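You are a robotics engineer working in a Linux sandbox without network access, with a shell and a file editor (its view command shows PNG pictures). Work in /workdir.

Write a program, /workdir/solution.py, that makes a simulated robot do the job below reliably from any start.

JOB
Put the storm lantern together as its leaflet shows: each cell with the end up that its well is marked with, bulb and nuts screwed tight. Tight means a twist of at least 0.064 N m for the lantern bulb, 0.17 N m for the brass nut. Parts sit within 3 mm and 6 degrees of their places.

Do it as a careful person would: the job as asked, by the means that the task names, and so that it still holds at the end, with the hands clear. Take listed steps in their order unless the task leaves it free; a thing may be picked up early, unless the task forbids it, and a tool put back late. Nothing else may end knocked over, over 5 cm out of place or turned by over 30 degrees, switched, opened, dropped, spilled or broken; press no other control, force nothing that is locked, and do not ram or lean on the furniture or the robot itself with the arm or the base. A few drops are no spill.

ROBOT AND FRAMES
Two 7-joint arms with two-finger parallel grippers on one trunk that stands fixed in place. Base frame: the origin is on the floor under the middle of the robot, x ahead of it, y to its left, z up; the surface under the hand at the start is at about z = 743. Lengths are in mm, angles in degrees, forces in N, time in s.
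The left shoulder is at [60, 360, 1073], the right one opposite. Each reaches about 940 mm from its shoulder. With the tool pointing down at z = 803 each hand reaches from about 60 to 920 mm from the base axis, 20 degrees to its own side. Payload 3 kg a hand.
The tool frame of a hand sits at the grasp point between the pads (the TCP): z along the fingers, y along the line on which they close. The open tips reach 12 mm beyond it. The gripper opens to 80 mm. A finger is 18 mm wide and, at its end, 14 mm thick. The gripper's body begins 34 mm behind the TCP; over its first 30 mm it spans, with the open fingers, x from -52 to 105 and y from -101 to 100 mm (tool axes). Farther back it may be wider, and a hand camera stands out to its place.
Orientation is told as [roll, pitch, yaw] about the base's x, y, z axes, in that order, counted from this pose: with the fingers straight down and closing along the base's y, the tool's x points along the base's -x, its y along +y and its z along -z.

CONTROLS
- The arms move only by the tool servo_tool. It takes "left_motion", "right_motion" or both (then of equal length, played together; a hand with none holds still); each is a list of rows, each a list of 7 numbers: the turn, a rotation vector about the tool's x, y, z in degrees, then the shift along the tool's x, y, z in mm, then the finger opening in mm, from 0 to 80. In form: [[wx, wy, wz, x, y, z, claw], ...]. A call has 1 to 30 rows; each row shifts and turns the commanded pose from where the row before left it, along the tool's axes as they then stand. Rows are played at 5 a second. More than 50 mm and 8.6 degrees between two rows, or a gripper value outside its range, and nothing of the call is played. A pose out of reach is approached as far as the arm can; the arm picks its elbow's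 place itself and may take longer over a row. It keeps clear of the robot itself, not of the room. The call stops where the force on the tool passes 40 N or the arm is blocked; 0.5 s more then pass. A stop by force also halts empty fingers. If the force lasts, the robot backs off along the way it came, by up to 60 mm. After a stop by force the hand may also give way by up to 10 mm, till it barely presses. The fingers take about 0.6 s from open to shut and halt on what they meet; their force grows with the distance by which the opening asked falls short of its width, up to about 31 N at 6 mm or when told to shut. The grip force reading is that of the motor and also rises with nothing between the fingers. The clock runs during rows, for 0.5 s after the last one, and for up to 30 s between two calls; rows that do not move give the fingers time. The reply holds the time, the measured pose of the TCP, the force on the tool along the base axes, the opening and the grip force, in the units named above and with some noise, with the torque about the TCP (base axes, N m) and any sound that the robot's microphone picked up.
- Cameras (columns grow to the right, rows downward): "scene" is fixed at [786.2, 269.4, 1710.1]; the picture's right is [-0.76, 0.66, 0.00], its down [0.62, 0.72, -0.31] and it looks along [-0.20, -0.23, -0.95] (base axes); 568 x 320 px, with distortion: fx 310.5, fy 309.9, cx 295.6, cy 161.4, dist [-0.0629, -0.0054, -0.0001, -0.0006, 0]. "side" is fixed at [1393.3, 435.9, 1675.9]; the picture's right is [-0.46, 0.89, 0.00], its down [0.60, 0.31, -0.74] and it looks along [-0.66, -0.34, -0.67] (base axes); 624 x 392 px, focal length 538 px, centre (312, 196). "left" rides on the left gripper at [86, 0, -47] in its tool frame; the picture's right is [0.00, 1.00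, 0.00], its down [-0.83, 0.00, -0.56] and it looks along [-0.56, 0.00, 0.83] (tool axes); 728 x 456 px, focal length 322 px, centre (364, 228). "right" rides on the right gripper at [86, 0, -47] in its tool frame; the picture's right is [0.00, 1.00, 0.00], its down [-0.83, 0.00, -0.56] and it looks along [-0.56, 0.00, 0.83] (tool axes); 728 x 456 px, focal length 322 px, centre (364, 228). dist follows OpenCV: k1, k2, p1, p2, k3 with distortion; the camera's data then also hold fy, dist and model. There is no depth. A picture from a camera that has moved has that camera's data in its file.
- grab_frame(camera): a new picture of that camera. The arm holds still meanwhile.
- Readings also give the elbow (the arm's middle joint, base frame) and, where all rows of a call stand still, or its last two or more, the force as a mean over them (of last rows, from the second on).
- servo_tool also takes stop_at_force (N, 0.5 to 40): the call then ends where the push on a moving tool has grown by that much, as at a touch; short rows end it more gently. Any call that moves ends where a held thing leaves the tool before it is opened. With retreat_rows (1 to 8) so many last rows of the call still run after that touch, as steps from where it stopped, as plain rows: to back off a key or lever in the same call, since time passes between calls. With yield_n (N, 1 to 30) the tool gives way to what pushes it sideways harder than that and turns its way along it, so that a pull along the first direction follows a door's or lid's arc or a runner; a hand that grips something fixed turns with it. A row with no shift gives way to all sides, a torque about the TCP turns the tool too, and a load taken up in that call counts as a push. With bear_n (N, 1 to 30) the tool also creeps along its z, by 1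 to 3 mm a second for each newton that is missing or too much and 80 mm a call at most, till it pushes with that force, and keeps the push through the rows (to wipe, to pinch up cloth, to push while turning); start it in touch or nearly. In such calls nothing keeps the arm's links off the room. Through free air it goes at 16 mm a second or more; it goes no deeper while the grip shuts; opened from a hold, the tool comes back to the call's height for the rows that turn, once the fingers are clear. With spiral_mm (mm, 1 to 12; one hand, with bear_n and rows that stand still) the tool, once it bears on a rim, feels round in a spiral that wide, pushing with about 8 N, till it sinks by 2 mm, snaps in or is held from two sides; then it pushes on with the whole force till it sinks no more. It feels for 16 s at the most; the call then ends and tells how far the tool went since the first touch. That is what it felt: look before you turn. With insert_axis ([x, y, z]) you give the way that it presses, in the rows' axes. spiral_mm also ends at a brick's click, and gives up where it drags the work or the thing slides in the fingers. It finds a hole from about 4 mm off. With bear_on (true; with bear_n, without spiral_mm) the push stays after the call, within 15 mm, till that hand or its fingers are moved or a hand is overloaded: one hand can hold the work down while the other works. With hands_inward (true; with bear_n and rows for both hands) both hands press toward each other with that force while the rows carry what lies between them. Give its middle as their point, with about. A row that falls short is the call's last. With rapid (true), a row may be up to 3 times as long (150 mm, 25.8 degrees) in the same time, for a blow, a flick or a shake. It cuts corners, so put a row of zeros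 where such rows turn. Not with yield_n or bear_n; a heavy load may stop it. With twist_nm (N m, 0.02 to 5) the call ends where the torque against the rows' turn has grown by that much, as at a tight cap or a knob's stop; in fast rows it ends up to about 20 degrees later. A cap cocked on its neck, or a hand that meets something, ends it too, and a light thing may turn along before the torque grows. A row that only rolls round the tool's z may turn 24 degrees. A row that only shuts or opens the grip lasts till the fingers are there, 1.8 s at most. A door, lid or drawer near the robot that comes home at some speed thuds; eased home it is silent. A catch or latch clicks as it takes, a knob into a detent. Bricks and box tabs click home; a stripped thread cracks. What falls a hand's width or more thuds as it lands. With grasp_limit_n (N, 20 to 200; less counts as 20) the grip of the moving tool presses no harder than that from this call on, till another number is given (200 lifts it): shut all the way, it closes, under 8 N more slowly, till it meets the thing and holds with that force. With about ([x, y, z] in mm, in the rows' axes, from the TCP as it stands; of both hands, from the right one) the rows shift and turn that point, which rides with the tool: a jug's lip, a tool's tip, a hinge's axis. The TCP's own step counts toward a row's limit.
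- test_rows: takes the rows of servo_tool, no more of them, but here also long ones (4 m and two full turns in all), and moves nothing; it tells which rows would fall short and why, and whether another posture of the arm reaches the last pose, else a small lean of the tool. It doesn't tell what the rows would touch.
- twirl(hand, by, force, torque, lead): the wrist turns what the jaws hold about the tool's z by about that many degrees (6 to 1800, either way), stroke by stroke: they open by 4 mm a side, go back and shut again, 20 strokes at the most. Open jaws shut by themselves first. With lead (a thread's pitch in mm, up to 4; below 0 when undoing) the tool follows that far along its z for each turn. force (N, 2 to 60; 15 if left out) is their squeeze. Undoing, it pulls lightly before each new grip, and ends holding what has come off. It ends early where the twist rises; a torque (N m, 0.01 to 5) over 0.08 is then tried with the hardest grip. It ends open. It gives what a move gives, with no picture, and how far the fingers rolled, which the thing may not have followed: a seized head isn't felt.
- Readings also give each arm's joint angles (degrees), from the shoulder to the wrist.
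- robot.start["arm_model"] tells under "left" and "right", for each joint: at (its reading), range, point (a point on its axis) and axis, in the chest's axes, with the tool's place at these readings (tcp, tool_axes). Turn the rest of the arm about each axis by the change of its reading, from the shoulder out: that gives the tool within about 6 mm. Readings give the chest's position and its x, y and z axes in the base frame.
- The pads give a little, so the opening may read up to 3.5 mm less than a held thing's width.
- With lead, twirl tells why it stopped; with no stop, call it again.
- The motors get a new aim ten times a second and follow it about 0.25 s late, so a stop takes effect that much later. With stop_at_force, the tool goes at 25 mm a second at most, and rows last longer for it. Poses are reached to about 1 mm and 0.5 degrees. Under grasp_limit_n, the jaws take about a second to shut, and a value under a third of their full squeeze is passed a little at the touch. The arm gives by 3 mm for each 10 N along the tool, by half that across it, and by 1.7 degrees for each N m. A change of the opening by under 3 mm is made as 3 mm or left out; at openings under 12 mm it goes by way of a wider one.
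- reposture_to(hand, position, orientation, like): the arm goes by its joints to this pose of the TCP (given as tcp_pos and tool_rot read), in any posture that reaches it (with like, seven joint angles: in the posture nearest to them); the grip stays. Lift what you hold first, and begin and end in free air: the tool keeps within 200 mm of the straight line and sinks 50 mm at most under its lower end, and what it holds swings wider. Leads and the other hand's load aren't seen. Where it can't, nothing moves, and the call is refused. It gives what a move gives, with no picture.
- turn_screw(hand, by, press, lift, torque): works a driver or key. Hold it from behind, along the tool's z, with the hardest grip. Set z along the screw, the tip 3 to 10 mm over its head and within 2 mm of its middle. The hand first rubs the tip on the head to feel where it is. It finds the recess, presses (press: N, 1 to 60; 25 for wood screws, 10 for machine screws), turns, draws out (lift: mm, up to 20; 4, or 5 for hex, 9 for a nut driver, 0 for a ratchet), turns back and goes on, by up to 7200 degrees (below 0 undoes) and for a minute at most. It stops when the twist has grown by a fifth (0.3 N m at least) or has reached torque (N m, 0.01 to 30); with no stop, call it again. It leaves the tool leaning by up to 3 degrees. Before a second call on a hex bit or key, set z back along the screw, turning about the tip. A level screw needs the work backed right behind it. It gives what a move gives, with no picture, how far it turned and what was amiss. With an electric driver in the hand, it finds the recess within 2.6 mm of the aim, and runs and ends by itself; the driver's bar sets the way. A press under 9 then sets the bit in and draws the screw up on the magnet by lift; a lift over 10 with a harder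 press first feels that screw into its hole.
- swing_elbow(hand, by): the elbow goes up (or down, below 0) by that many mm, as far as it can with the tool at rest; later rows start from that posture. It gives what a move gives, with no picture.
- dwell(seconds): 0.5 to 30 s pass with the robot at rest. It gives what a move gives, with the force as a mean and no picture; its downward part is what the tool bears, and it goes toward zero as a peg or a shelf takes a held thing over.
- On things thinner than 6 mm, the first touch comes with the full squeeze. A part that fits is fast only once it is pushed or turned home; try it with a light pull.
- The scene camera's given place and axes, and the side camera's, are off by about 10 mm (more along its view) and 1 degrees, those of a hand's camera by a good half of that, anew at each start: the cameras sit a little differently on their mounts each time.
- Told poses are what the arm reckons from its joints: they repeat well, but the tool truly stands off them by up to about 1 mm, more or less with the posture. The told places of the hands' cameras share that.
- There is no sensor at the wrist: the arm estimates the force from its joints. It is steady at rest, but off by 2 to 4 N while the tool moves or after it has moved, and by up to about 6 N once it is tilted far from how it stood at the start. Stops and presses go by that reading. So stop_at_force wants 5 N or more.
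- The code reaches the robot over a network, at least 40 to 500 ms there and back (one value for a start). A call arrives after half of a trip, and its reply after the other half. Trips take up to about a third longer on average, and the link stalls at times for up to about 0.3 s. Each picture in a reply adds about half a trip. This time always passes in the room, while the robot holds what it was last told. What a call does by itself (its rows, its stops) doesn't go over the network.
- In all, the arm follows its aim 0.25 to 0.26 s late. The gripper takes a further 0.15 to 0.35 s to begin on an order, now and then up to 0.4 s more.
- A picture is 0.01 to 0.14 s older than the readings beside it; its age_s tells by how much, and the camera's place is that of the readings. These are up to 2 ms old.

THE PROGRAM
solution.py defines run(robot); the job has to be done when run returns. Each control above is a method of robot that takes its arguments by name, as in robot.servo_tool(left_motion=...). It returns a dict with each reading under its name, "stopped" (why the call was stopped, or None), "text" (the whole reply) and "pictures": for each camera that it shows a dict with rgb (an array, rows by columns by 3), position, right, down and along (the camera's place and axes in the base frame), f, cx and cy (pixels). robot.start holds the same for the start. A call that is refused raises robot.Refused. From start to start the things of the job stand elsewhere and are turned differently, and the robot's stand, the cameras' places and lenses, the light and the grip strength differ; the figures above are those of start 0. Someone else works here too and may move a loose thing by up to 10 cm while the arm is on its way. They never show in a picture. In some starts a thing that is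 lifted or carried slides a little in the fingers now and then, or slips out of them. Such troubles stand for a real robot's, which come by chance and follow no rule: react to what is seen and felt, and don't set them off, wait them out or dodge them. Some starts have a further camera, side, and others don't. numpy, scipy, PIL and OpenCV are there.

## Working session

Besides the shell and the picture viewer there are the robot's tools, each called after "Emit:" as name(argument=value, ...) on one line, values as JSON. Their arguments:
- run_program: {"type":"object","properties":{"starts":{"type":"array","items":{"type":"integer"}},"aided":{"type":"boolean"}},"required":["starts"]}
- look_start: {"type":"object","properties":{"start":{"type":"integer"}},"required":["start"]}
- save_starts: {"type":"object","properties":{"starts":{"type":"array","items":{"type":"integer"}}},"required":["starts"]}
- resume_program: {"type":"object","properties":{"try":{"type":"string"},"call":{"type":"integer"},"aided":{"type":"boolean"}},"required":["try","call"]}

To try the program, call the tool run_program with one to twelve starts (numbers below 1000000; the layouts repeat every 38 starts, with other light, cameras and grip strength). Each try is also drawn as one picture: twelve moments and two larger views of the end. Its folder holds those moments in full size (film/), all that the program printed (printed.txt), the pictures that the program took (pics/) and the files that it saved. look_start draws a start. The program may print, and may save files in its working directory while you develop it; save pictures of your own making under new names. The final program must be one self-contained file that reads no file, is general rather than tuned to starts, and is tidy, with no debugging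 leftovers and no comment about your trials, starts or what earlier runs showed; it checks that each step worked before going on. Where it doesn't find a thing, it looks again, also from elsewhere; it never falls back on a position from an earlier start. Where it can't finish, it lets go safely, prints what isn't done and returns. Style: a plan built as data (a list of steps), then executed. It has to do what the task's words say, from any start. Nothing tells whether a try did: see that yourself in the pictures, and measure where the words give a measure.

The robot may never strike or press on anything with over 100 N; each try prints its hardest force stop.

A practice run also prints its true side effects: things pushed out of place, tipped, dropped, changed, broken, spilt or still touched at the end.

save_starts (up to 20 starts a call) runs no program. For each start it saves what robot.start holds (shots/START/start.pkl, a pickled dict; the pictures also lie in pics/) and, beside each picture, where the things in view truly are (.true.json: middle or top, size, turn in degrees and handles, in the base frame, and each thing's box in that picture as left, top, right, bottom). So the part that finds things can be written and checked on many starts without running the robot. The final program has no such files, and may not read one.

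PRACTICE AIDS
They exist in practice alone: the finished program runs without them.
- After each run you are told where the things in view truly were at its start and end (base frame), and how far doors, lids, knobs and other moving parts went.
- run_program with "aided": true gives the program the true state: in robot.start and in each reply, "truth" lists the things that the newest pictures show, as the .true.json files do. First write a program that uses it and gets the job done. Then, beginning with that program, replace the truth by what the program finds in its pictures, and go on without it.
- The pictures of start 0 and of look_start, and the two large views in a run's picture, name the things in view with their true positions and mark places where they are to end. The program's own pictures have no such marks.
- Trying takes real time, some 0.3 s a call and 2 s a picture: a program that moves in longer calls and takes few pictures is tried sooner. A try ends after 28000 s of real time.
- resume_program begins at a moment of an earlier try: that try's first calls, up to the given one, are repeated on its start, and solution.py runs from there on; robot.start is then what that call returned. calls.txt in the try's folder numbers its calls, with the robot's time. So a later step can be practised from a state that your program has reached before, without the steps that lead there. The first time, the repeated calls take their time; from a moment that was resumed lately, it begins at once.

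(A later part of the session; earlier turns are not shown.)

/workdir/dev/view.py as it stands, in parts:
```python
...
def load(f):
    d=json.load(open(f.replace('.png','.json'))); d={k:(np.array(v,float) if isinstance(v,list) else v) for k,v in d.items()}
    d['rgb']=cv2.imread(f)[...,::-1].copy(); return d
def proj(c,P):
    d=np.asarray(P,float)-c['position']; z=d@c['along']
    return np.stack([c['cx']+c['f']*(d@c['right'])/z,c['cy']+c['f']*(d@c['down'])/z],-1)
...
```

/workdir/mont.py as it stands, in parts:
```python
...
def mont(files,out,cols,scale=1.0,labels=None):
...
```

```bash
cd /workdir; cat dev/p3_arm.py; cat dev/collect.py; cat dev/view.py
```

```text
# ---------------------------------------------------------------- arms

OPEN = 80.0
FINGER_REACH = 12.0
HAND_BOXES = [((-21, -102, -112), (21, 102, -34)),    # body
              ((-52, -16, -83), (-21, 16, -46)),      # box on its back
              ((21, -5, -100), (80, 5, -72)),         # camera stalk
              ((75, -13, -83), (111, 13, -47)),       # camera
              ((-26, -60, -112), (26, 60, -72)),      # shoulder of the body
              ((-32, -32, -112), (32, 32, -88))]      # flange


def finger_boxes(opening):
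    boxes = []
    for side in (1, -1):
        for half_x, inner, outer, back, front in ((9, 0, 14.5, -8, FINGER_REACH), (10.5, 8, 26, -34, -8)):
            ys = sorted([side * (opening / 2 + inner), side * (opening / 2 + outer)])
            boxes.append(((-half_x, ys[0], back), (half_x, ys[1], front)))
    return boxes


def hand_gap(tool, opening, points):
    """Least distance from the hand at this pose to any of the points."""
    if not len(points):
        return np.inf
    local = apply(inverse(tool), points)
    local = local[np.einsum('ij,ij->i', local, local) < 200 ** 2]
    if not len(local):
        return 50.0
    low, high = np.array(HAND_BOXES + finger_boxes(opening), float).transpose(1, 0, 2)
    outside = np.maximum(np.maximum(low[:, None] - local, local - high[:, None]), 0)
    gap = np.sqrt(np.einsum('bij,bij->bi', outside, outside).min())
    wrist = np.hypot(np.maximum(np.hypot(local[:, 0], local[:, 1]) - 45, 0), np.maximum(local[:, 2] + 110, 0))
    return float(min(gap, wrist.min(), 50.0))


def hand_corners(tool, opening):
    boxes = HAND_BOXES + finger_boxes(opening)
    return apply(tool, [(x[0], y[1], z[2]) for box in boxes for x in box for y in box for z in box])


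def segment_gap(a, b, points):
    along = np.clip((points - a) @ (b - a) / ((b - a) @ (b - a)), 0, 1)
    return float(np.linalg.norm(points - a - along[:, None] * (b - a), axis=1).min())


class Trouble(Exception):
    """A step did not work out; the message says what was seen or felt."""


class Arm:
    """One arm: its kinematics, its moves and its camera."""

    def __init__(self, robot, side):
        self.robot, self.side = robot, side
        model = robot.start['arm_model'][side]
        chest = np.eye(4)
        chest[:3, :3] = np.array(robot.start['chest axes']).T
        chest[:3, 3] = robot.start['chest position']
        self.rest_joints = np.array(model['at'], float)
        self.limits = np.array(model['range'], float)
        self.points = apply(chest, model['point'])
        self.axes = unit(np.array(model['axis']) @ chest[:3, :3].T)
        self.rest_tool = shift(apply(chest, model['tcp']))
        self.rest_tool[:3, :3] = Rotation.from_matrix(chest[:3, :3] @ np.array(model['tool_axes']).T).as_matrix()
        self.roll_sign = np.sign(self.axes[6] @ self.rest_tool[:3, 2])
        self.shoulder = self.points[0]
        self.mount_error = np.zeros(6)
        self.opening = OPEN
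        self.take(robot.start)
        self.aim = self.tool

    # -- readings

    def take(self, reply):
        self.reply = reply
        self.tool = shift(reply[self.side + '_tcp_pos'])
        angles = Rotation.from_euler('xyz', reply[self.side + '_tool_rot'], degrees=True)
        self.tool[:3, :3] = angles.as_matrix() @ np.diag([-1.0, 1.0, -1.0])
        self.joints = np.array(reply[self.side + '_joint angles'], float)
        self.width = reply[self.side + '_grip_width']
        self.force = np.array(reply[self.side + '_contact_force'], float)
        self.torque = np.array(reply[self.side + '_wrist_torque'], float)

    def look(self):
        picture = self.robot.grab_frame(camera=self.side)['pictures'][self.side]
        return View(self, picture)

    # -- kinematics

    def forward(self, joints):
        chain, points, axes = np.eye(4), [], []
        for point, axis, angle in zip(self.points, self.axes, joints - self.rest_joints):
            points.append(chain[:3, :3] @ point + chain[:3, 3])
            axes.append(chain[:3, :3] @ axis)
            joint = turn(axis * angle)
            joint[:3, 3] = point - joint[:3, :3] @ point
            chain = chain @ joint
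        return chain @ self.rest_tool, np.array(points), np.array(axes)

    def posture(self, tool):
        """Joint angles that reach the pose with the elbow up and room to spare, or None."""
        if np.linalg.norm(tool[:3, 3] - 207 * tool[:3, 2] - self.shoulder) > 805:
            return None
        first = self.axes[0][2] * bearing(tool[:3, 3] - 207 * tool[:3, 2] - self.shoulder)
        joints = np.array([first, 15, 0, 110, 0, 60, 0.0])
        joints[6] = self.roll_sign * bearing((inverse(self.forward(joints)[0]) @ tool)[:3, 0])
        for _ in range(30):
            now, points, axes = self.forward(joints)
            error = np.r_[(tool[:3, 3] - now[:3, 3]) / 300, now[:3, :3] @ np.radians(turn_between(now, tool))]
            if np.linalg.norm(error) < 0.002:
                break
            jacobian = np.r_[np.cross(axes, now[:3, 3] - points).T / 300, axes.T]
            jacobian[:, 2] = 0
            step = np.degrees(jacobian.T @ np.linalg.solve(jacobian @ jacobian.T + 1e-3 * np.eye(6), error))
            joints = joints + step * min(1, 30 / np.abs(step).max())
            joints[3] = max(joints[3], 31)
        else:
            return None
        middle = self.limits[6].mean()
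        joints[6] = middle + wrap(joints[6] - middle)
        return joints if self.joint_room(joints) > 2 else None

    def joint_room(self, joints):
        return float(np.minimum(joints - self.limits[:, 0], self.limits[:, 1] - joints).min())

    def link_gap(self, joints, points):
        """Least distance from the forearm and the wrist to any of the points."""
        tool, at, _ = self.forward(joints)
        wrist_end = tool[:3, 3] - 207 * tool[:3, 2]
        return min(segment_gap(at[3], at[4], points) - 65, segment_gap(at[4], wrist_end, points) - 58)

    # -- moves

    def rows(self, way, step, swing):
        rows, pose = [], self.aim
        for goal in way:
            rotation, offset = turn_between(pose, goal), goal[:3, 3] - pose[:3, 3]
            count = max(1, int(np.ceil(max(np.linalg.norm(offset) / step, np.linalg.norm(rotation) / swing))))
            for _ in range(count):
                along = pose[:3, :3].T @ offset / count
                rows.append([float(v) for v in (*rotation / count, *along, self.opening)])
                pose = pose @ shift(along) @ turn(rotation / count)
        return rows

    def play(self, rows, **options):
        """Send rows; returns why they were stopped, or None."""
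        for first in range(0, len(rows), 30):
            self.take(self.robot.servo_tool(**{self.side + '_motion': rows[first:first + 30]}, **options))
            if self.reply['stopped']:
                break
        return self.reply['stopped']

    def follow(self, way, step=40.0, swing=8.0, **options):
        """Go through the poses in straight lines; returns why it was stopped, or None."""
        rows = self.rows(way, step, swing)
        stopped = self.play(rows + [[0.0] * 6 + [self.opening]], **options)
        self.aim = way[-1]
        if stopped or distance(self.aim, self.tool) > 0.9 or np.linalg.norm(turn_between(self.aim, self.tool)) > 0.7:
            self.aim = self.tool
        return stopped

    def move(self, *way, step=40.0):
        """A move through free air, which has to arrive."""
        for _ in range(3):
            stopped = self.follow(way, step)
            if stopped:
                raise Trouble(f'the {self.side} arm {stopped}')
            if distance(self.tool, way[-1]) < 0.9 and np.linalg.norm(turn_between(self.tool, way[-1])) < 0.7:
                return
            way = way[-1:]
        if distance(self.tool, way[-1]) > 3:
            raise Trouble(f'the {self.side} arm falls short of its goal')

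    def crossing(self, start, goal):
        """Poses from start to goal that roll the wrist the way its joint allows."""
        joints = self.posture(goal)
        if joints is None:
            raise Trouble(f'the {self.side} arm cannot reach its goal')
        roll_a, roll_b = self.roll_sign * self.joints[6], self.roll_sign * joints[6]
        a, b = start @ turn(-roll_a * Z), goal @ turn(-roll_b * Z)
        swing = turn_between(a, b)

        def between(s):
            pose = a @ turn(s * swing) @ turn((roll_a + s * (roll_b - roll_a)) * Z)
            return moved(pose, s * (goal[:3, 3] - start[:3, 3]))
        total = sum(np.linalg.norm(turn_between(between(s), between(s + 0.1))) for s in np.arange(10) / 10)
        count = max(1, int(np.ceil(max(total / 7.6, distance(start, goal) / 39))))
        return [between((k + 1) / count) for k in range(count)]

    def grip(self, opening, **options):
        self.opening = float(np.clip(opening, 0, OPEN))
        self.play([[0.0] * 6 + [self.opening]], **options)

class View:
    def __init__(s,arm,pic):
        s.d=dict(side=arm.side,tool=arm.tool.copy(),width=arm.width,joints=arm.joints,pic=pic)
import pickle,time
def log(a,tag=''):
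    print(tag,a.side,a.reply['t'],a.tool[:3,3].round(1),a.reply[a.side+'_tool_rot'],a.joints,'ik',None if a.posture(a.tool) is None else a.posture(a.tool).round())
CAMERA=np.array([86.,0,-47]); GAZE=np.array([-.5626,0,.8268])
def run(robot):
    arms={s:Arm(robot,s) for s in ('left','right')}
    views=[]
    def travel(a,goal,z=1000):
        s=a.aim; top=at_height(s,max(z,s[2,3])); g=at_height(goal,max(z,goal[2,3]))
        a.move(top,*a.crossing(top,g),goal)
    def park(a): travel(a,shift(380,np.sign(a.shoulder[1])*330,1180)@downward(0))
    def shot(a,tag):
        v=a.look(); v.d['tag']=tag; views.append(v.d)
    T={}
    for t in robot.start['truth']: T.setdefault(t['name'],[]).append(t)
    park(arms['right'])
    for s in ('left','right'):
        a=arms[s]; sg=np.sign(a.shoulder[1])
        for x,z,lean in ((400,1030,-28),(620,1030,-18)):
            travel(a,shift(x,sg*125-(30 if s=='left' else 0),z)@downward(0,lean)); shot(a,'over')
        b=[t for t in robot.grab_frame(camera='scene')['truth']+robot.start['truth'] if t['name']=='lantern base'][0]
        c=np.array(b['centre'][:2]+[800.])
        out=bearing(c-a.shoulder)
        for rel,lean0,d in ((-85,0,240),(-40,10,250),(0,-25,250),(45,0,330),(95,0,240)) if s=='right' else ((85,0,240),(40,10,250),(0,-25,250),(-45,0,330),(-95,0,240)):
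            for extra in (0,12,24,36):
                R=turn(-extra*heading(out+90))@downward(out+rel,lean0)
                g=shift(c-R[:3,:3]@(CAMERA+d*GAZE))@R
                while hand_corners(g,80)[:,2].min()<940: g=moved(g,-5*R[:3,:3]@GAZE)
                if a.posture(g) is not None and a.posture(at_height(g,max(g[2,3],980))) is not None:
                    travel(a,g,980); shot(a,'cal'); break
        park(a)
    pickle.dump(views,open('views.pkl','wb'))
import cv2,json,numpy as np
def load(f):
    d=json.load(open(f.replace('.png','.json'))); d={k:(np.array(v,float) if isinstance(v,list) else v) for k,v in d.items()}
    d['rgb']=cv2.imread(f)[...,::-1].copy(); return d
def proj(c,P):
    d=np.asarray(P,float)-c['position']; z=d@c['along']
    return np.stack([c['cx']+c['f']*(d@c['right'])/z,c['cy']+c['f']*(d@c['down'])/z],-1)
def ortho(c,o,ex,ey,xr,yr,s=4,grid=10):
    xs=np.arange(xr[0],xr[1],1/s); ys=np.arange(yr[0],yr[1],1/s)
    X,Y=np.meshgrid(xs,ys); P=np.array(o)+X[...,None]*np.array(ex)+Y[...,None]*np.array(ey)
    uv=(proj(c,P)-0.5).astype(np.float32)
    im=cv2.remap(c['rgb'][...,::-1].copy(),uv[...,0],uv[...,1],cv2.INTER_CUBIC)
    if grid:
        o2=im.copy()
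        for x in range(int(np.ceil(xr[0]/grid))*grid,xr[1],grid):
            u=int((x-xr[0])*s); cv2.line(o2,(u,0),(u,im.shape[0]),(0,0,255) if x%50==0 else (0,255,255),1)
        for y in range(int(np.ceil(yr[0]/grid))*grid,yr[1],grid):
            u=int((y-yr[0])*s); cv2.line(o2,(0,u),(im.shape[1],u),(0,0,255) if y%50==0 else (0,255,255),1)
        im=cv2.addWeighted(im,.75,o2,.25,0)
        for x in range(int(np.ceil(xr[0]/grid))*grid,xr[1],grid):
            if x%20==0: cv2.putText(im,str(x),(int((x-xr[0])*s)-8,im.shape[0]-4),0,.35,(0,255,255),1)
        for y in range(int(np.ceil(yr[0]/grid))*grid,yr[1],grid):
            if y%20==0: cv2.putText(im,str(y),(2,int((y-yr[0])*s)+3),0,.35,(0,255,255),1)
    return im
```

```bash
cd /workdir; cat mont.py lst.py | head -60; ls runs/008_start1 runs/008_start1/pics; cat runs/008_start1/printed.txt | head; python -c "
import json;d=json.load(open('shots/1/pics/000_scene.true.json'));print(json.dumps(d)[:3000])"
```

```text
import sys,cv2,numpy as np
def mont(files,out,cols,scale=1.0,labels=None):
    ims=[]
    for i,f in enumerate(files):
        im=cv2.imread(f) if isinstance(f,str) else f
        if im is None: im=np.zeros((100,100,3),np.uint8)
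        if scale!=1: im=cv2.resize(im,None,fx=scale,fy=scale,interpolation=cv2.INTER_AREA if scale<1 else cv2.INTER_CUBIC)
        im=im.copy()
        l=labels[i] if labels else (f if isinstance(f,str) else str(i))
        cv2.putText(im,l[-28:],(3,12),0,0.4,(0,255,255),1)
        ims.append(im)
    h=max(i.shape[0] for i in ims);w=max(i.shape[1] for i in ims)
    rows=(len(ims)+cols-1)//cols
    M=np.zeros((rows*h,cols*w,3),np.uint8)
    for i,im in enumerate(ims):
        M[i//cols*h:i//cols*h+im.shape[0],i%cols*w:i%cols*w+im.shape[1]]=im
    cv2.imwrite(out,M)
if __name__=='__main__':
    mont(sys.argv[4:],sys.argv[1],int(sys.argv[2]),float(sys.argv[3]))
import json,glob,pickle,sys
for s in range(38):
    T={}
    fs=glob.glob(f'shots/{s}/pics/*.true.json')
    if not fs: continue
    for f in fs:
        for t in json.load(open(f))['things']:
            T[(t['name'],tuple(t['centre']))]=t
    d=pickle.load(open(f'shots/{s}/start.pkl','rb'))
    print('==',s,list(d['pictures']),d['left_tcp_pos'],d['right_tcp_pos'],d['chest position'], d['pictures']['scene']['position'],d['pictures']['scene']['rgb'].shape,d['pictures']['left']['rgb'].shape,d['pictures']['left']['f'])
    print('   ', '; '.join(f"{k[0].replace('lantern ','')} {[int(x) for x in k[1]]} y{t.get('yaw')} t{t.get('tilt')}" + (f" {t.get('size')}" if s<6 else '') for k,t in sorted(T.items())))
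runs/008_start1:
calls.txt
film
film.png
pics
printed.txt
solution.py
views.pkl

runs/008_start1/pics:
000_left.json
000_left.png
000_right.json
000_right.png
000_scene.json
000_scene.png
000_side.json
000_side.png
004_left.json
004_left.png
006_left.json
006_left.png
007_scene.json
007_scene.png
009_left.json
009_left.png
012_left.json
012_left.png
014_left.json
014_left.png
017_left.json
017_left.png
021_left.json
021_left.png
029_right.json
029_right.png
032_right.json
032_right.png
033_scene.json
033_scene.png
035_right.json
035_right.png
038_right.json
038_right.png
040_right.json
040_right.png
043_right.json
043_right.png
045_right.json
045_right.png
{"time_s": 0.0, "things": [{"name": "lantern base", "centre": [532.0, -87.0, 829.0], "size": [142.0, 100.0, 172.0], "yaw": 92.0, "tilt": 0, "foot_top_z": [743.0, 915.0], "box": [241, 163, 282, 203]}, {"name": "lantern cell", "centre": [818.0, 155.0, 774.0], "size": [33.0, 33.0, 61.0], "yaw": 92.0, "tilt": 0, "foot_top_z": [743.0, 804.0], "box": [370, 207, 385, 219]}, {"name": "lantern cell", "centre": [715.0, 118.0, 774.0], "size": [33.0, 33.0, 61.0], "yaw": -175.0, "tilt": 0, "foot_top_z": [743.0, 804.0], "box": [343, 188, 356, 199]}, {"name": "lantern cell", "centre": [741.0, 65.0, 774.0], "size": [33.0, 33.0, 61.0], "yaw": -166.0, "tilt": 0, "foot_top_z": [743.0, 804.0], "box": [334, 204, 346, 215]}, {"name": "lantern cell", "centre": [551.0, 87.0, 774.0], "size": [33.0, 33.0, 61.0], "yaw": 150.0, "tilt": 0, "foot_top_z": [743.0, 804.0], "box": [305, 150, 317, 162]}, {"name": "battery lid", "centre": [702.0, -57.0, 765.0], "size": [142.0, 100.0, 44.0], "yaw": -155.0, "tilt": 0, "foot_top_z": [743.0, 787.0], "box": [281, 202, 321, 242]}, {"name": "reflector cone", "centre": [479.0, 29.0, 751.0], "size": [44.0, 44.0,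 17.0], "yaw": -166.0, "tilt": 0, "foot_top_z": [743.0, 760.0], "box": [276, 142, 289, 156]}, {"name": "lantern globe", "centre": [294.0, 105.0, 781.0], "size": [59.0, 59.0, 76.0], "yaw": 111.0, "tilt": 0, "foot_top_z": [743.0, 819.0], "box": [258, 75, 278, 100]}, {"name": "lantern hood", "centre": [349.0, -99.0, 770.0], "size": [142.0, 100.0, 54.0], "yaw": 27.0, "tilt": 0, "foot_top_z": [743.0, 797.0], "box": [208, 124, 247, 154]}, {"name": "lantern bulb", "centre": [379.0, 52.0, 758.0], "size": [30.0, 30.0, 58.0], "yaw": 134.0, "tilt": 90, "foot_top_z": [743.0, 773.0], "box": [265, 111, 276, 129]}, {"name": "brass nut", "centre": [641.0, 127.0, 751.0], "size": [25.0, 25.0, 16.0], "yaw": -113.0, "tilt": 0, "foot_top_z": [743.0, 759.0], "box": [333, 169, 341, 177]}, {"name": "brass nut", "centre": [642.0, 78.0, 751.0], "size": [25.0, 25.0, 16.0], "yaw": -119.0, "tilt": 0, "foot_top_z": [743.0, 759.0], "box": [321, 178, 329, 186]}, {"name": "storm lantern leaflet", "centre": [490.0, -384.0, 873.0], "size": [420.0, 193.0, 265.0], "yaw": 178.0, "tilt": 0, "foot_top_z": [740.0, 1005.0], "box": [92, 155, 239, 313]}, {"name": "large tier", "centre": [907.0, 97.0, 756.0], "size": [104.0, 104.0, 27.0], "yaw": 180.0, "tilt": 0, "foot_top_z": [743.0, 770.0], "box": [362, 230, 394, 263]}, {"name": "largest tier", "centre": [915.0, -123.0, 756.0], "size": [122.0, 122.0, 27.0], "yaw": 180.0, "tilt": 0, "foot_top_z": [743.0, 770.0], "box": [303, 270, 343, 309]}]}
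```

View /workdir/start0/pics/000_right.png

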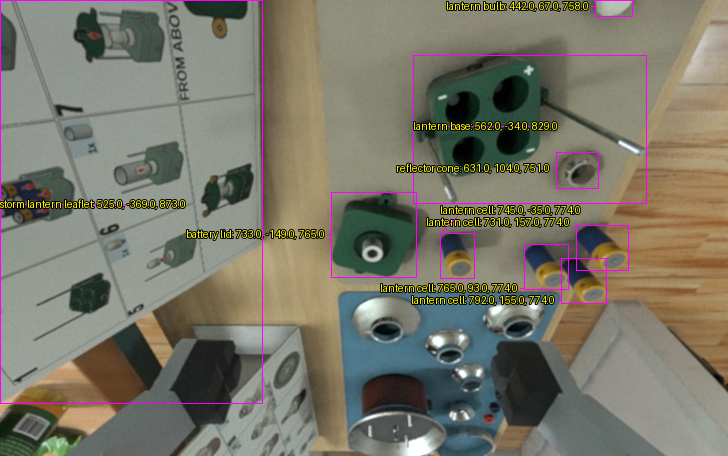

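```bash
cd /workdir; python mont.py pics/m.png 3 0.9 runs/008_start1/pics/{004,006,009,012,014,017,021}_left.png runs/008_start1/pics/{029,032}_right.png; ls runs/004_start0/pics runs/003_start0/pics | grep png | tr '\n' ' '
```

```text
000_left.png 000_right.png 000_scene.png 000_side.png 002_right.png 004_right.png 007_right.png 009_right.png 012_right.png 000_left.png 000_right.png 000_scene.png 000_side.png 003_right.png 007_right.png 011_right.png 014_right.png 018_right.png 022_right.png 026_right.png 029_right.png 033_right.png 038_left.png 042_left.png 045_left.png 050_left.png 054_left.png 058_left.png 062_left.png 066_left.png 070_left.png 073_left.png 077_left.png 080_left.png 
```

View /workdir/pics/m.png

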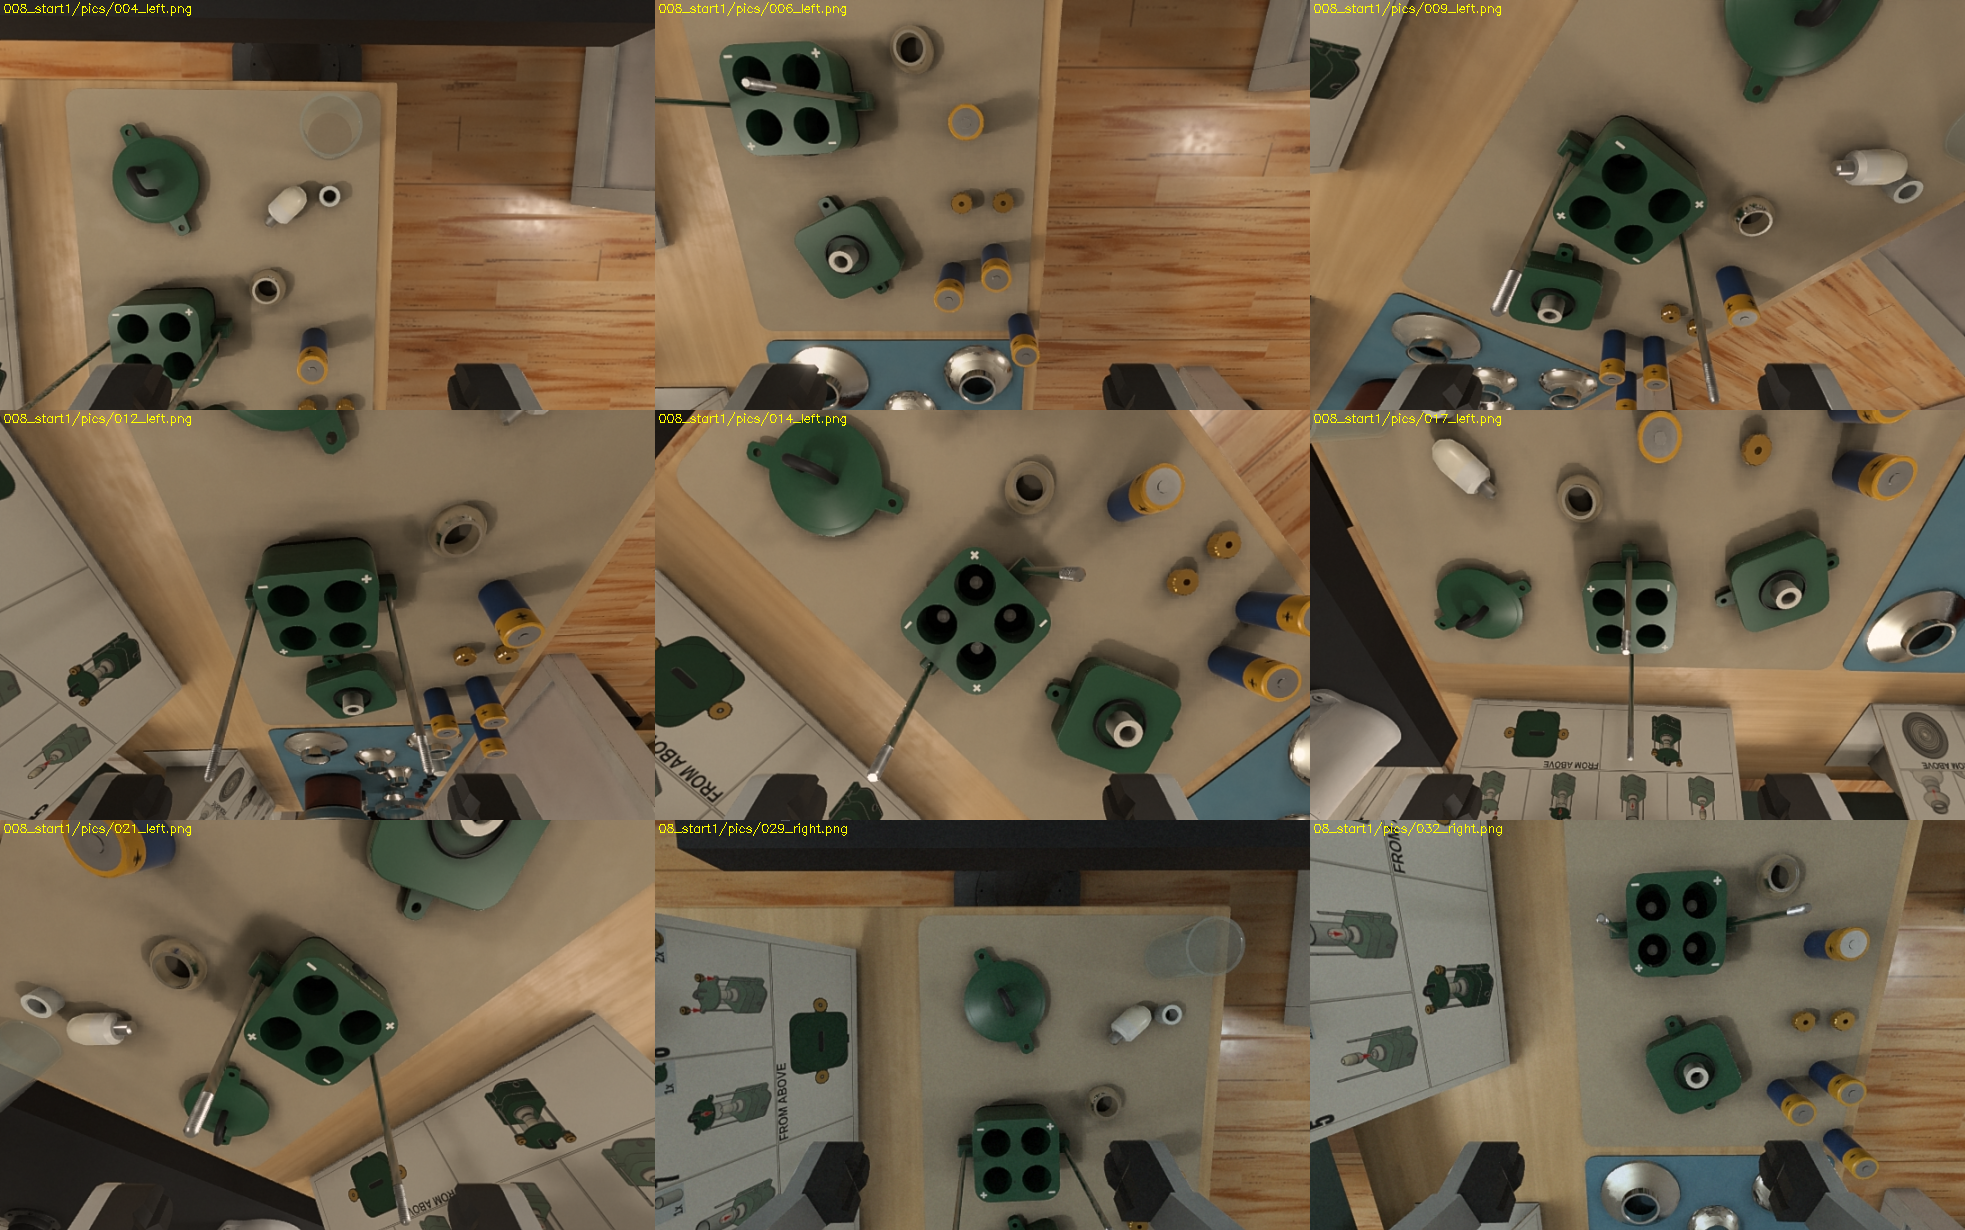

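```bash
cd /workdir; cat > dev/ds.py <<'E'
import pickle,glob,json,numpy as np
def starts(): return sorted(glob.glob('/workdir/runs/00[78]_start*/views.pkl'),key=lambda f:int(f.split('start')[1].split('/')[0]))
def truth(s):
    T={}
    for f in glob.glob(f'/workdir/shots/{s%38}/pics/*.true.json'):
        for t in json.load(open(f))['things']: T[(t['name'],tuple(t['centre']))]=t
    return list(T.values())
E
python - <<'E'
import sys; sys.path.insert(0,'dev'); sys.path.insert(0,'.')
from ds import *; import cv2
from view import proj
from mont import mont
ims=[]
for f in starts():
    s=int(f.split('start')[1].split('/')[0]); V=pickle.load(open(f,'rb'))
    b=[t for t in truth(s) if t['name']=='lantern base'][0]
    if s==0: print(V[0]['pic'].keys())
    for v in V:
        if v['tag']!='cal': continue
        c={k:(np.array(x,float) if k!='rgb' else x) for k,x in v['pic'].items() if k in('rgb','position','right','down','along','f','cx','cy')}
        u=proj(c,b['centre'][:2]+[790]).astype(int)
        im=cv2.copyMakeBorder(c['rgb'][...,::-1].copy(),200,200,200,200,0)[u[1]+100:u[1]+300,u[0]+100:u[0]+300]
        ims.append((s,im))
print(len(ims))
sel=ims[1::11][:12]
mont([(255*(i/255.)**.7).astype(np.uint8) for s,i in sel],'pics/m.png',4,2.4,[str(s) for s,i in sel])
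E
```

```text
dict_keys(['position', 'right', 'down', 'along', 'f', 'cx', 'cy', 'age_s', 'rgb'])
140
```

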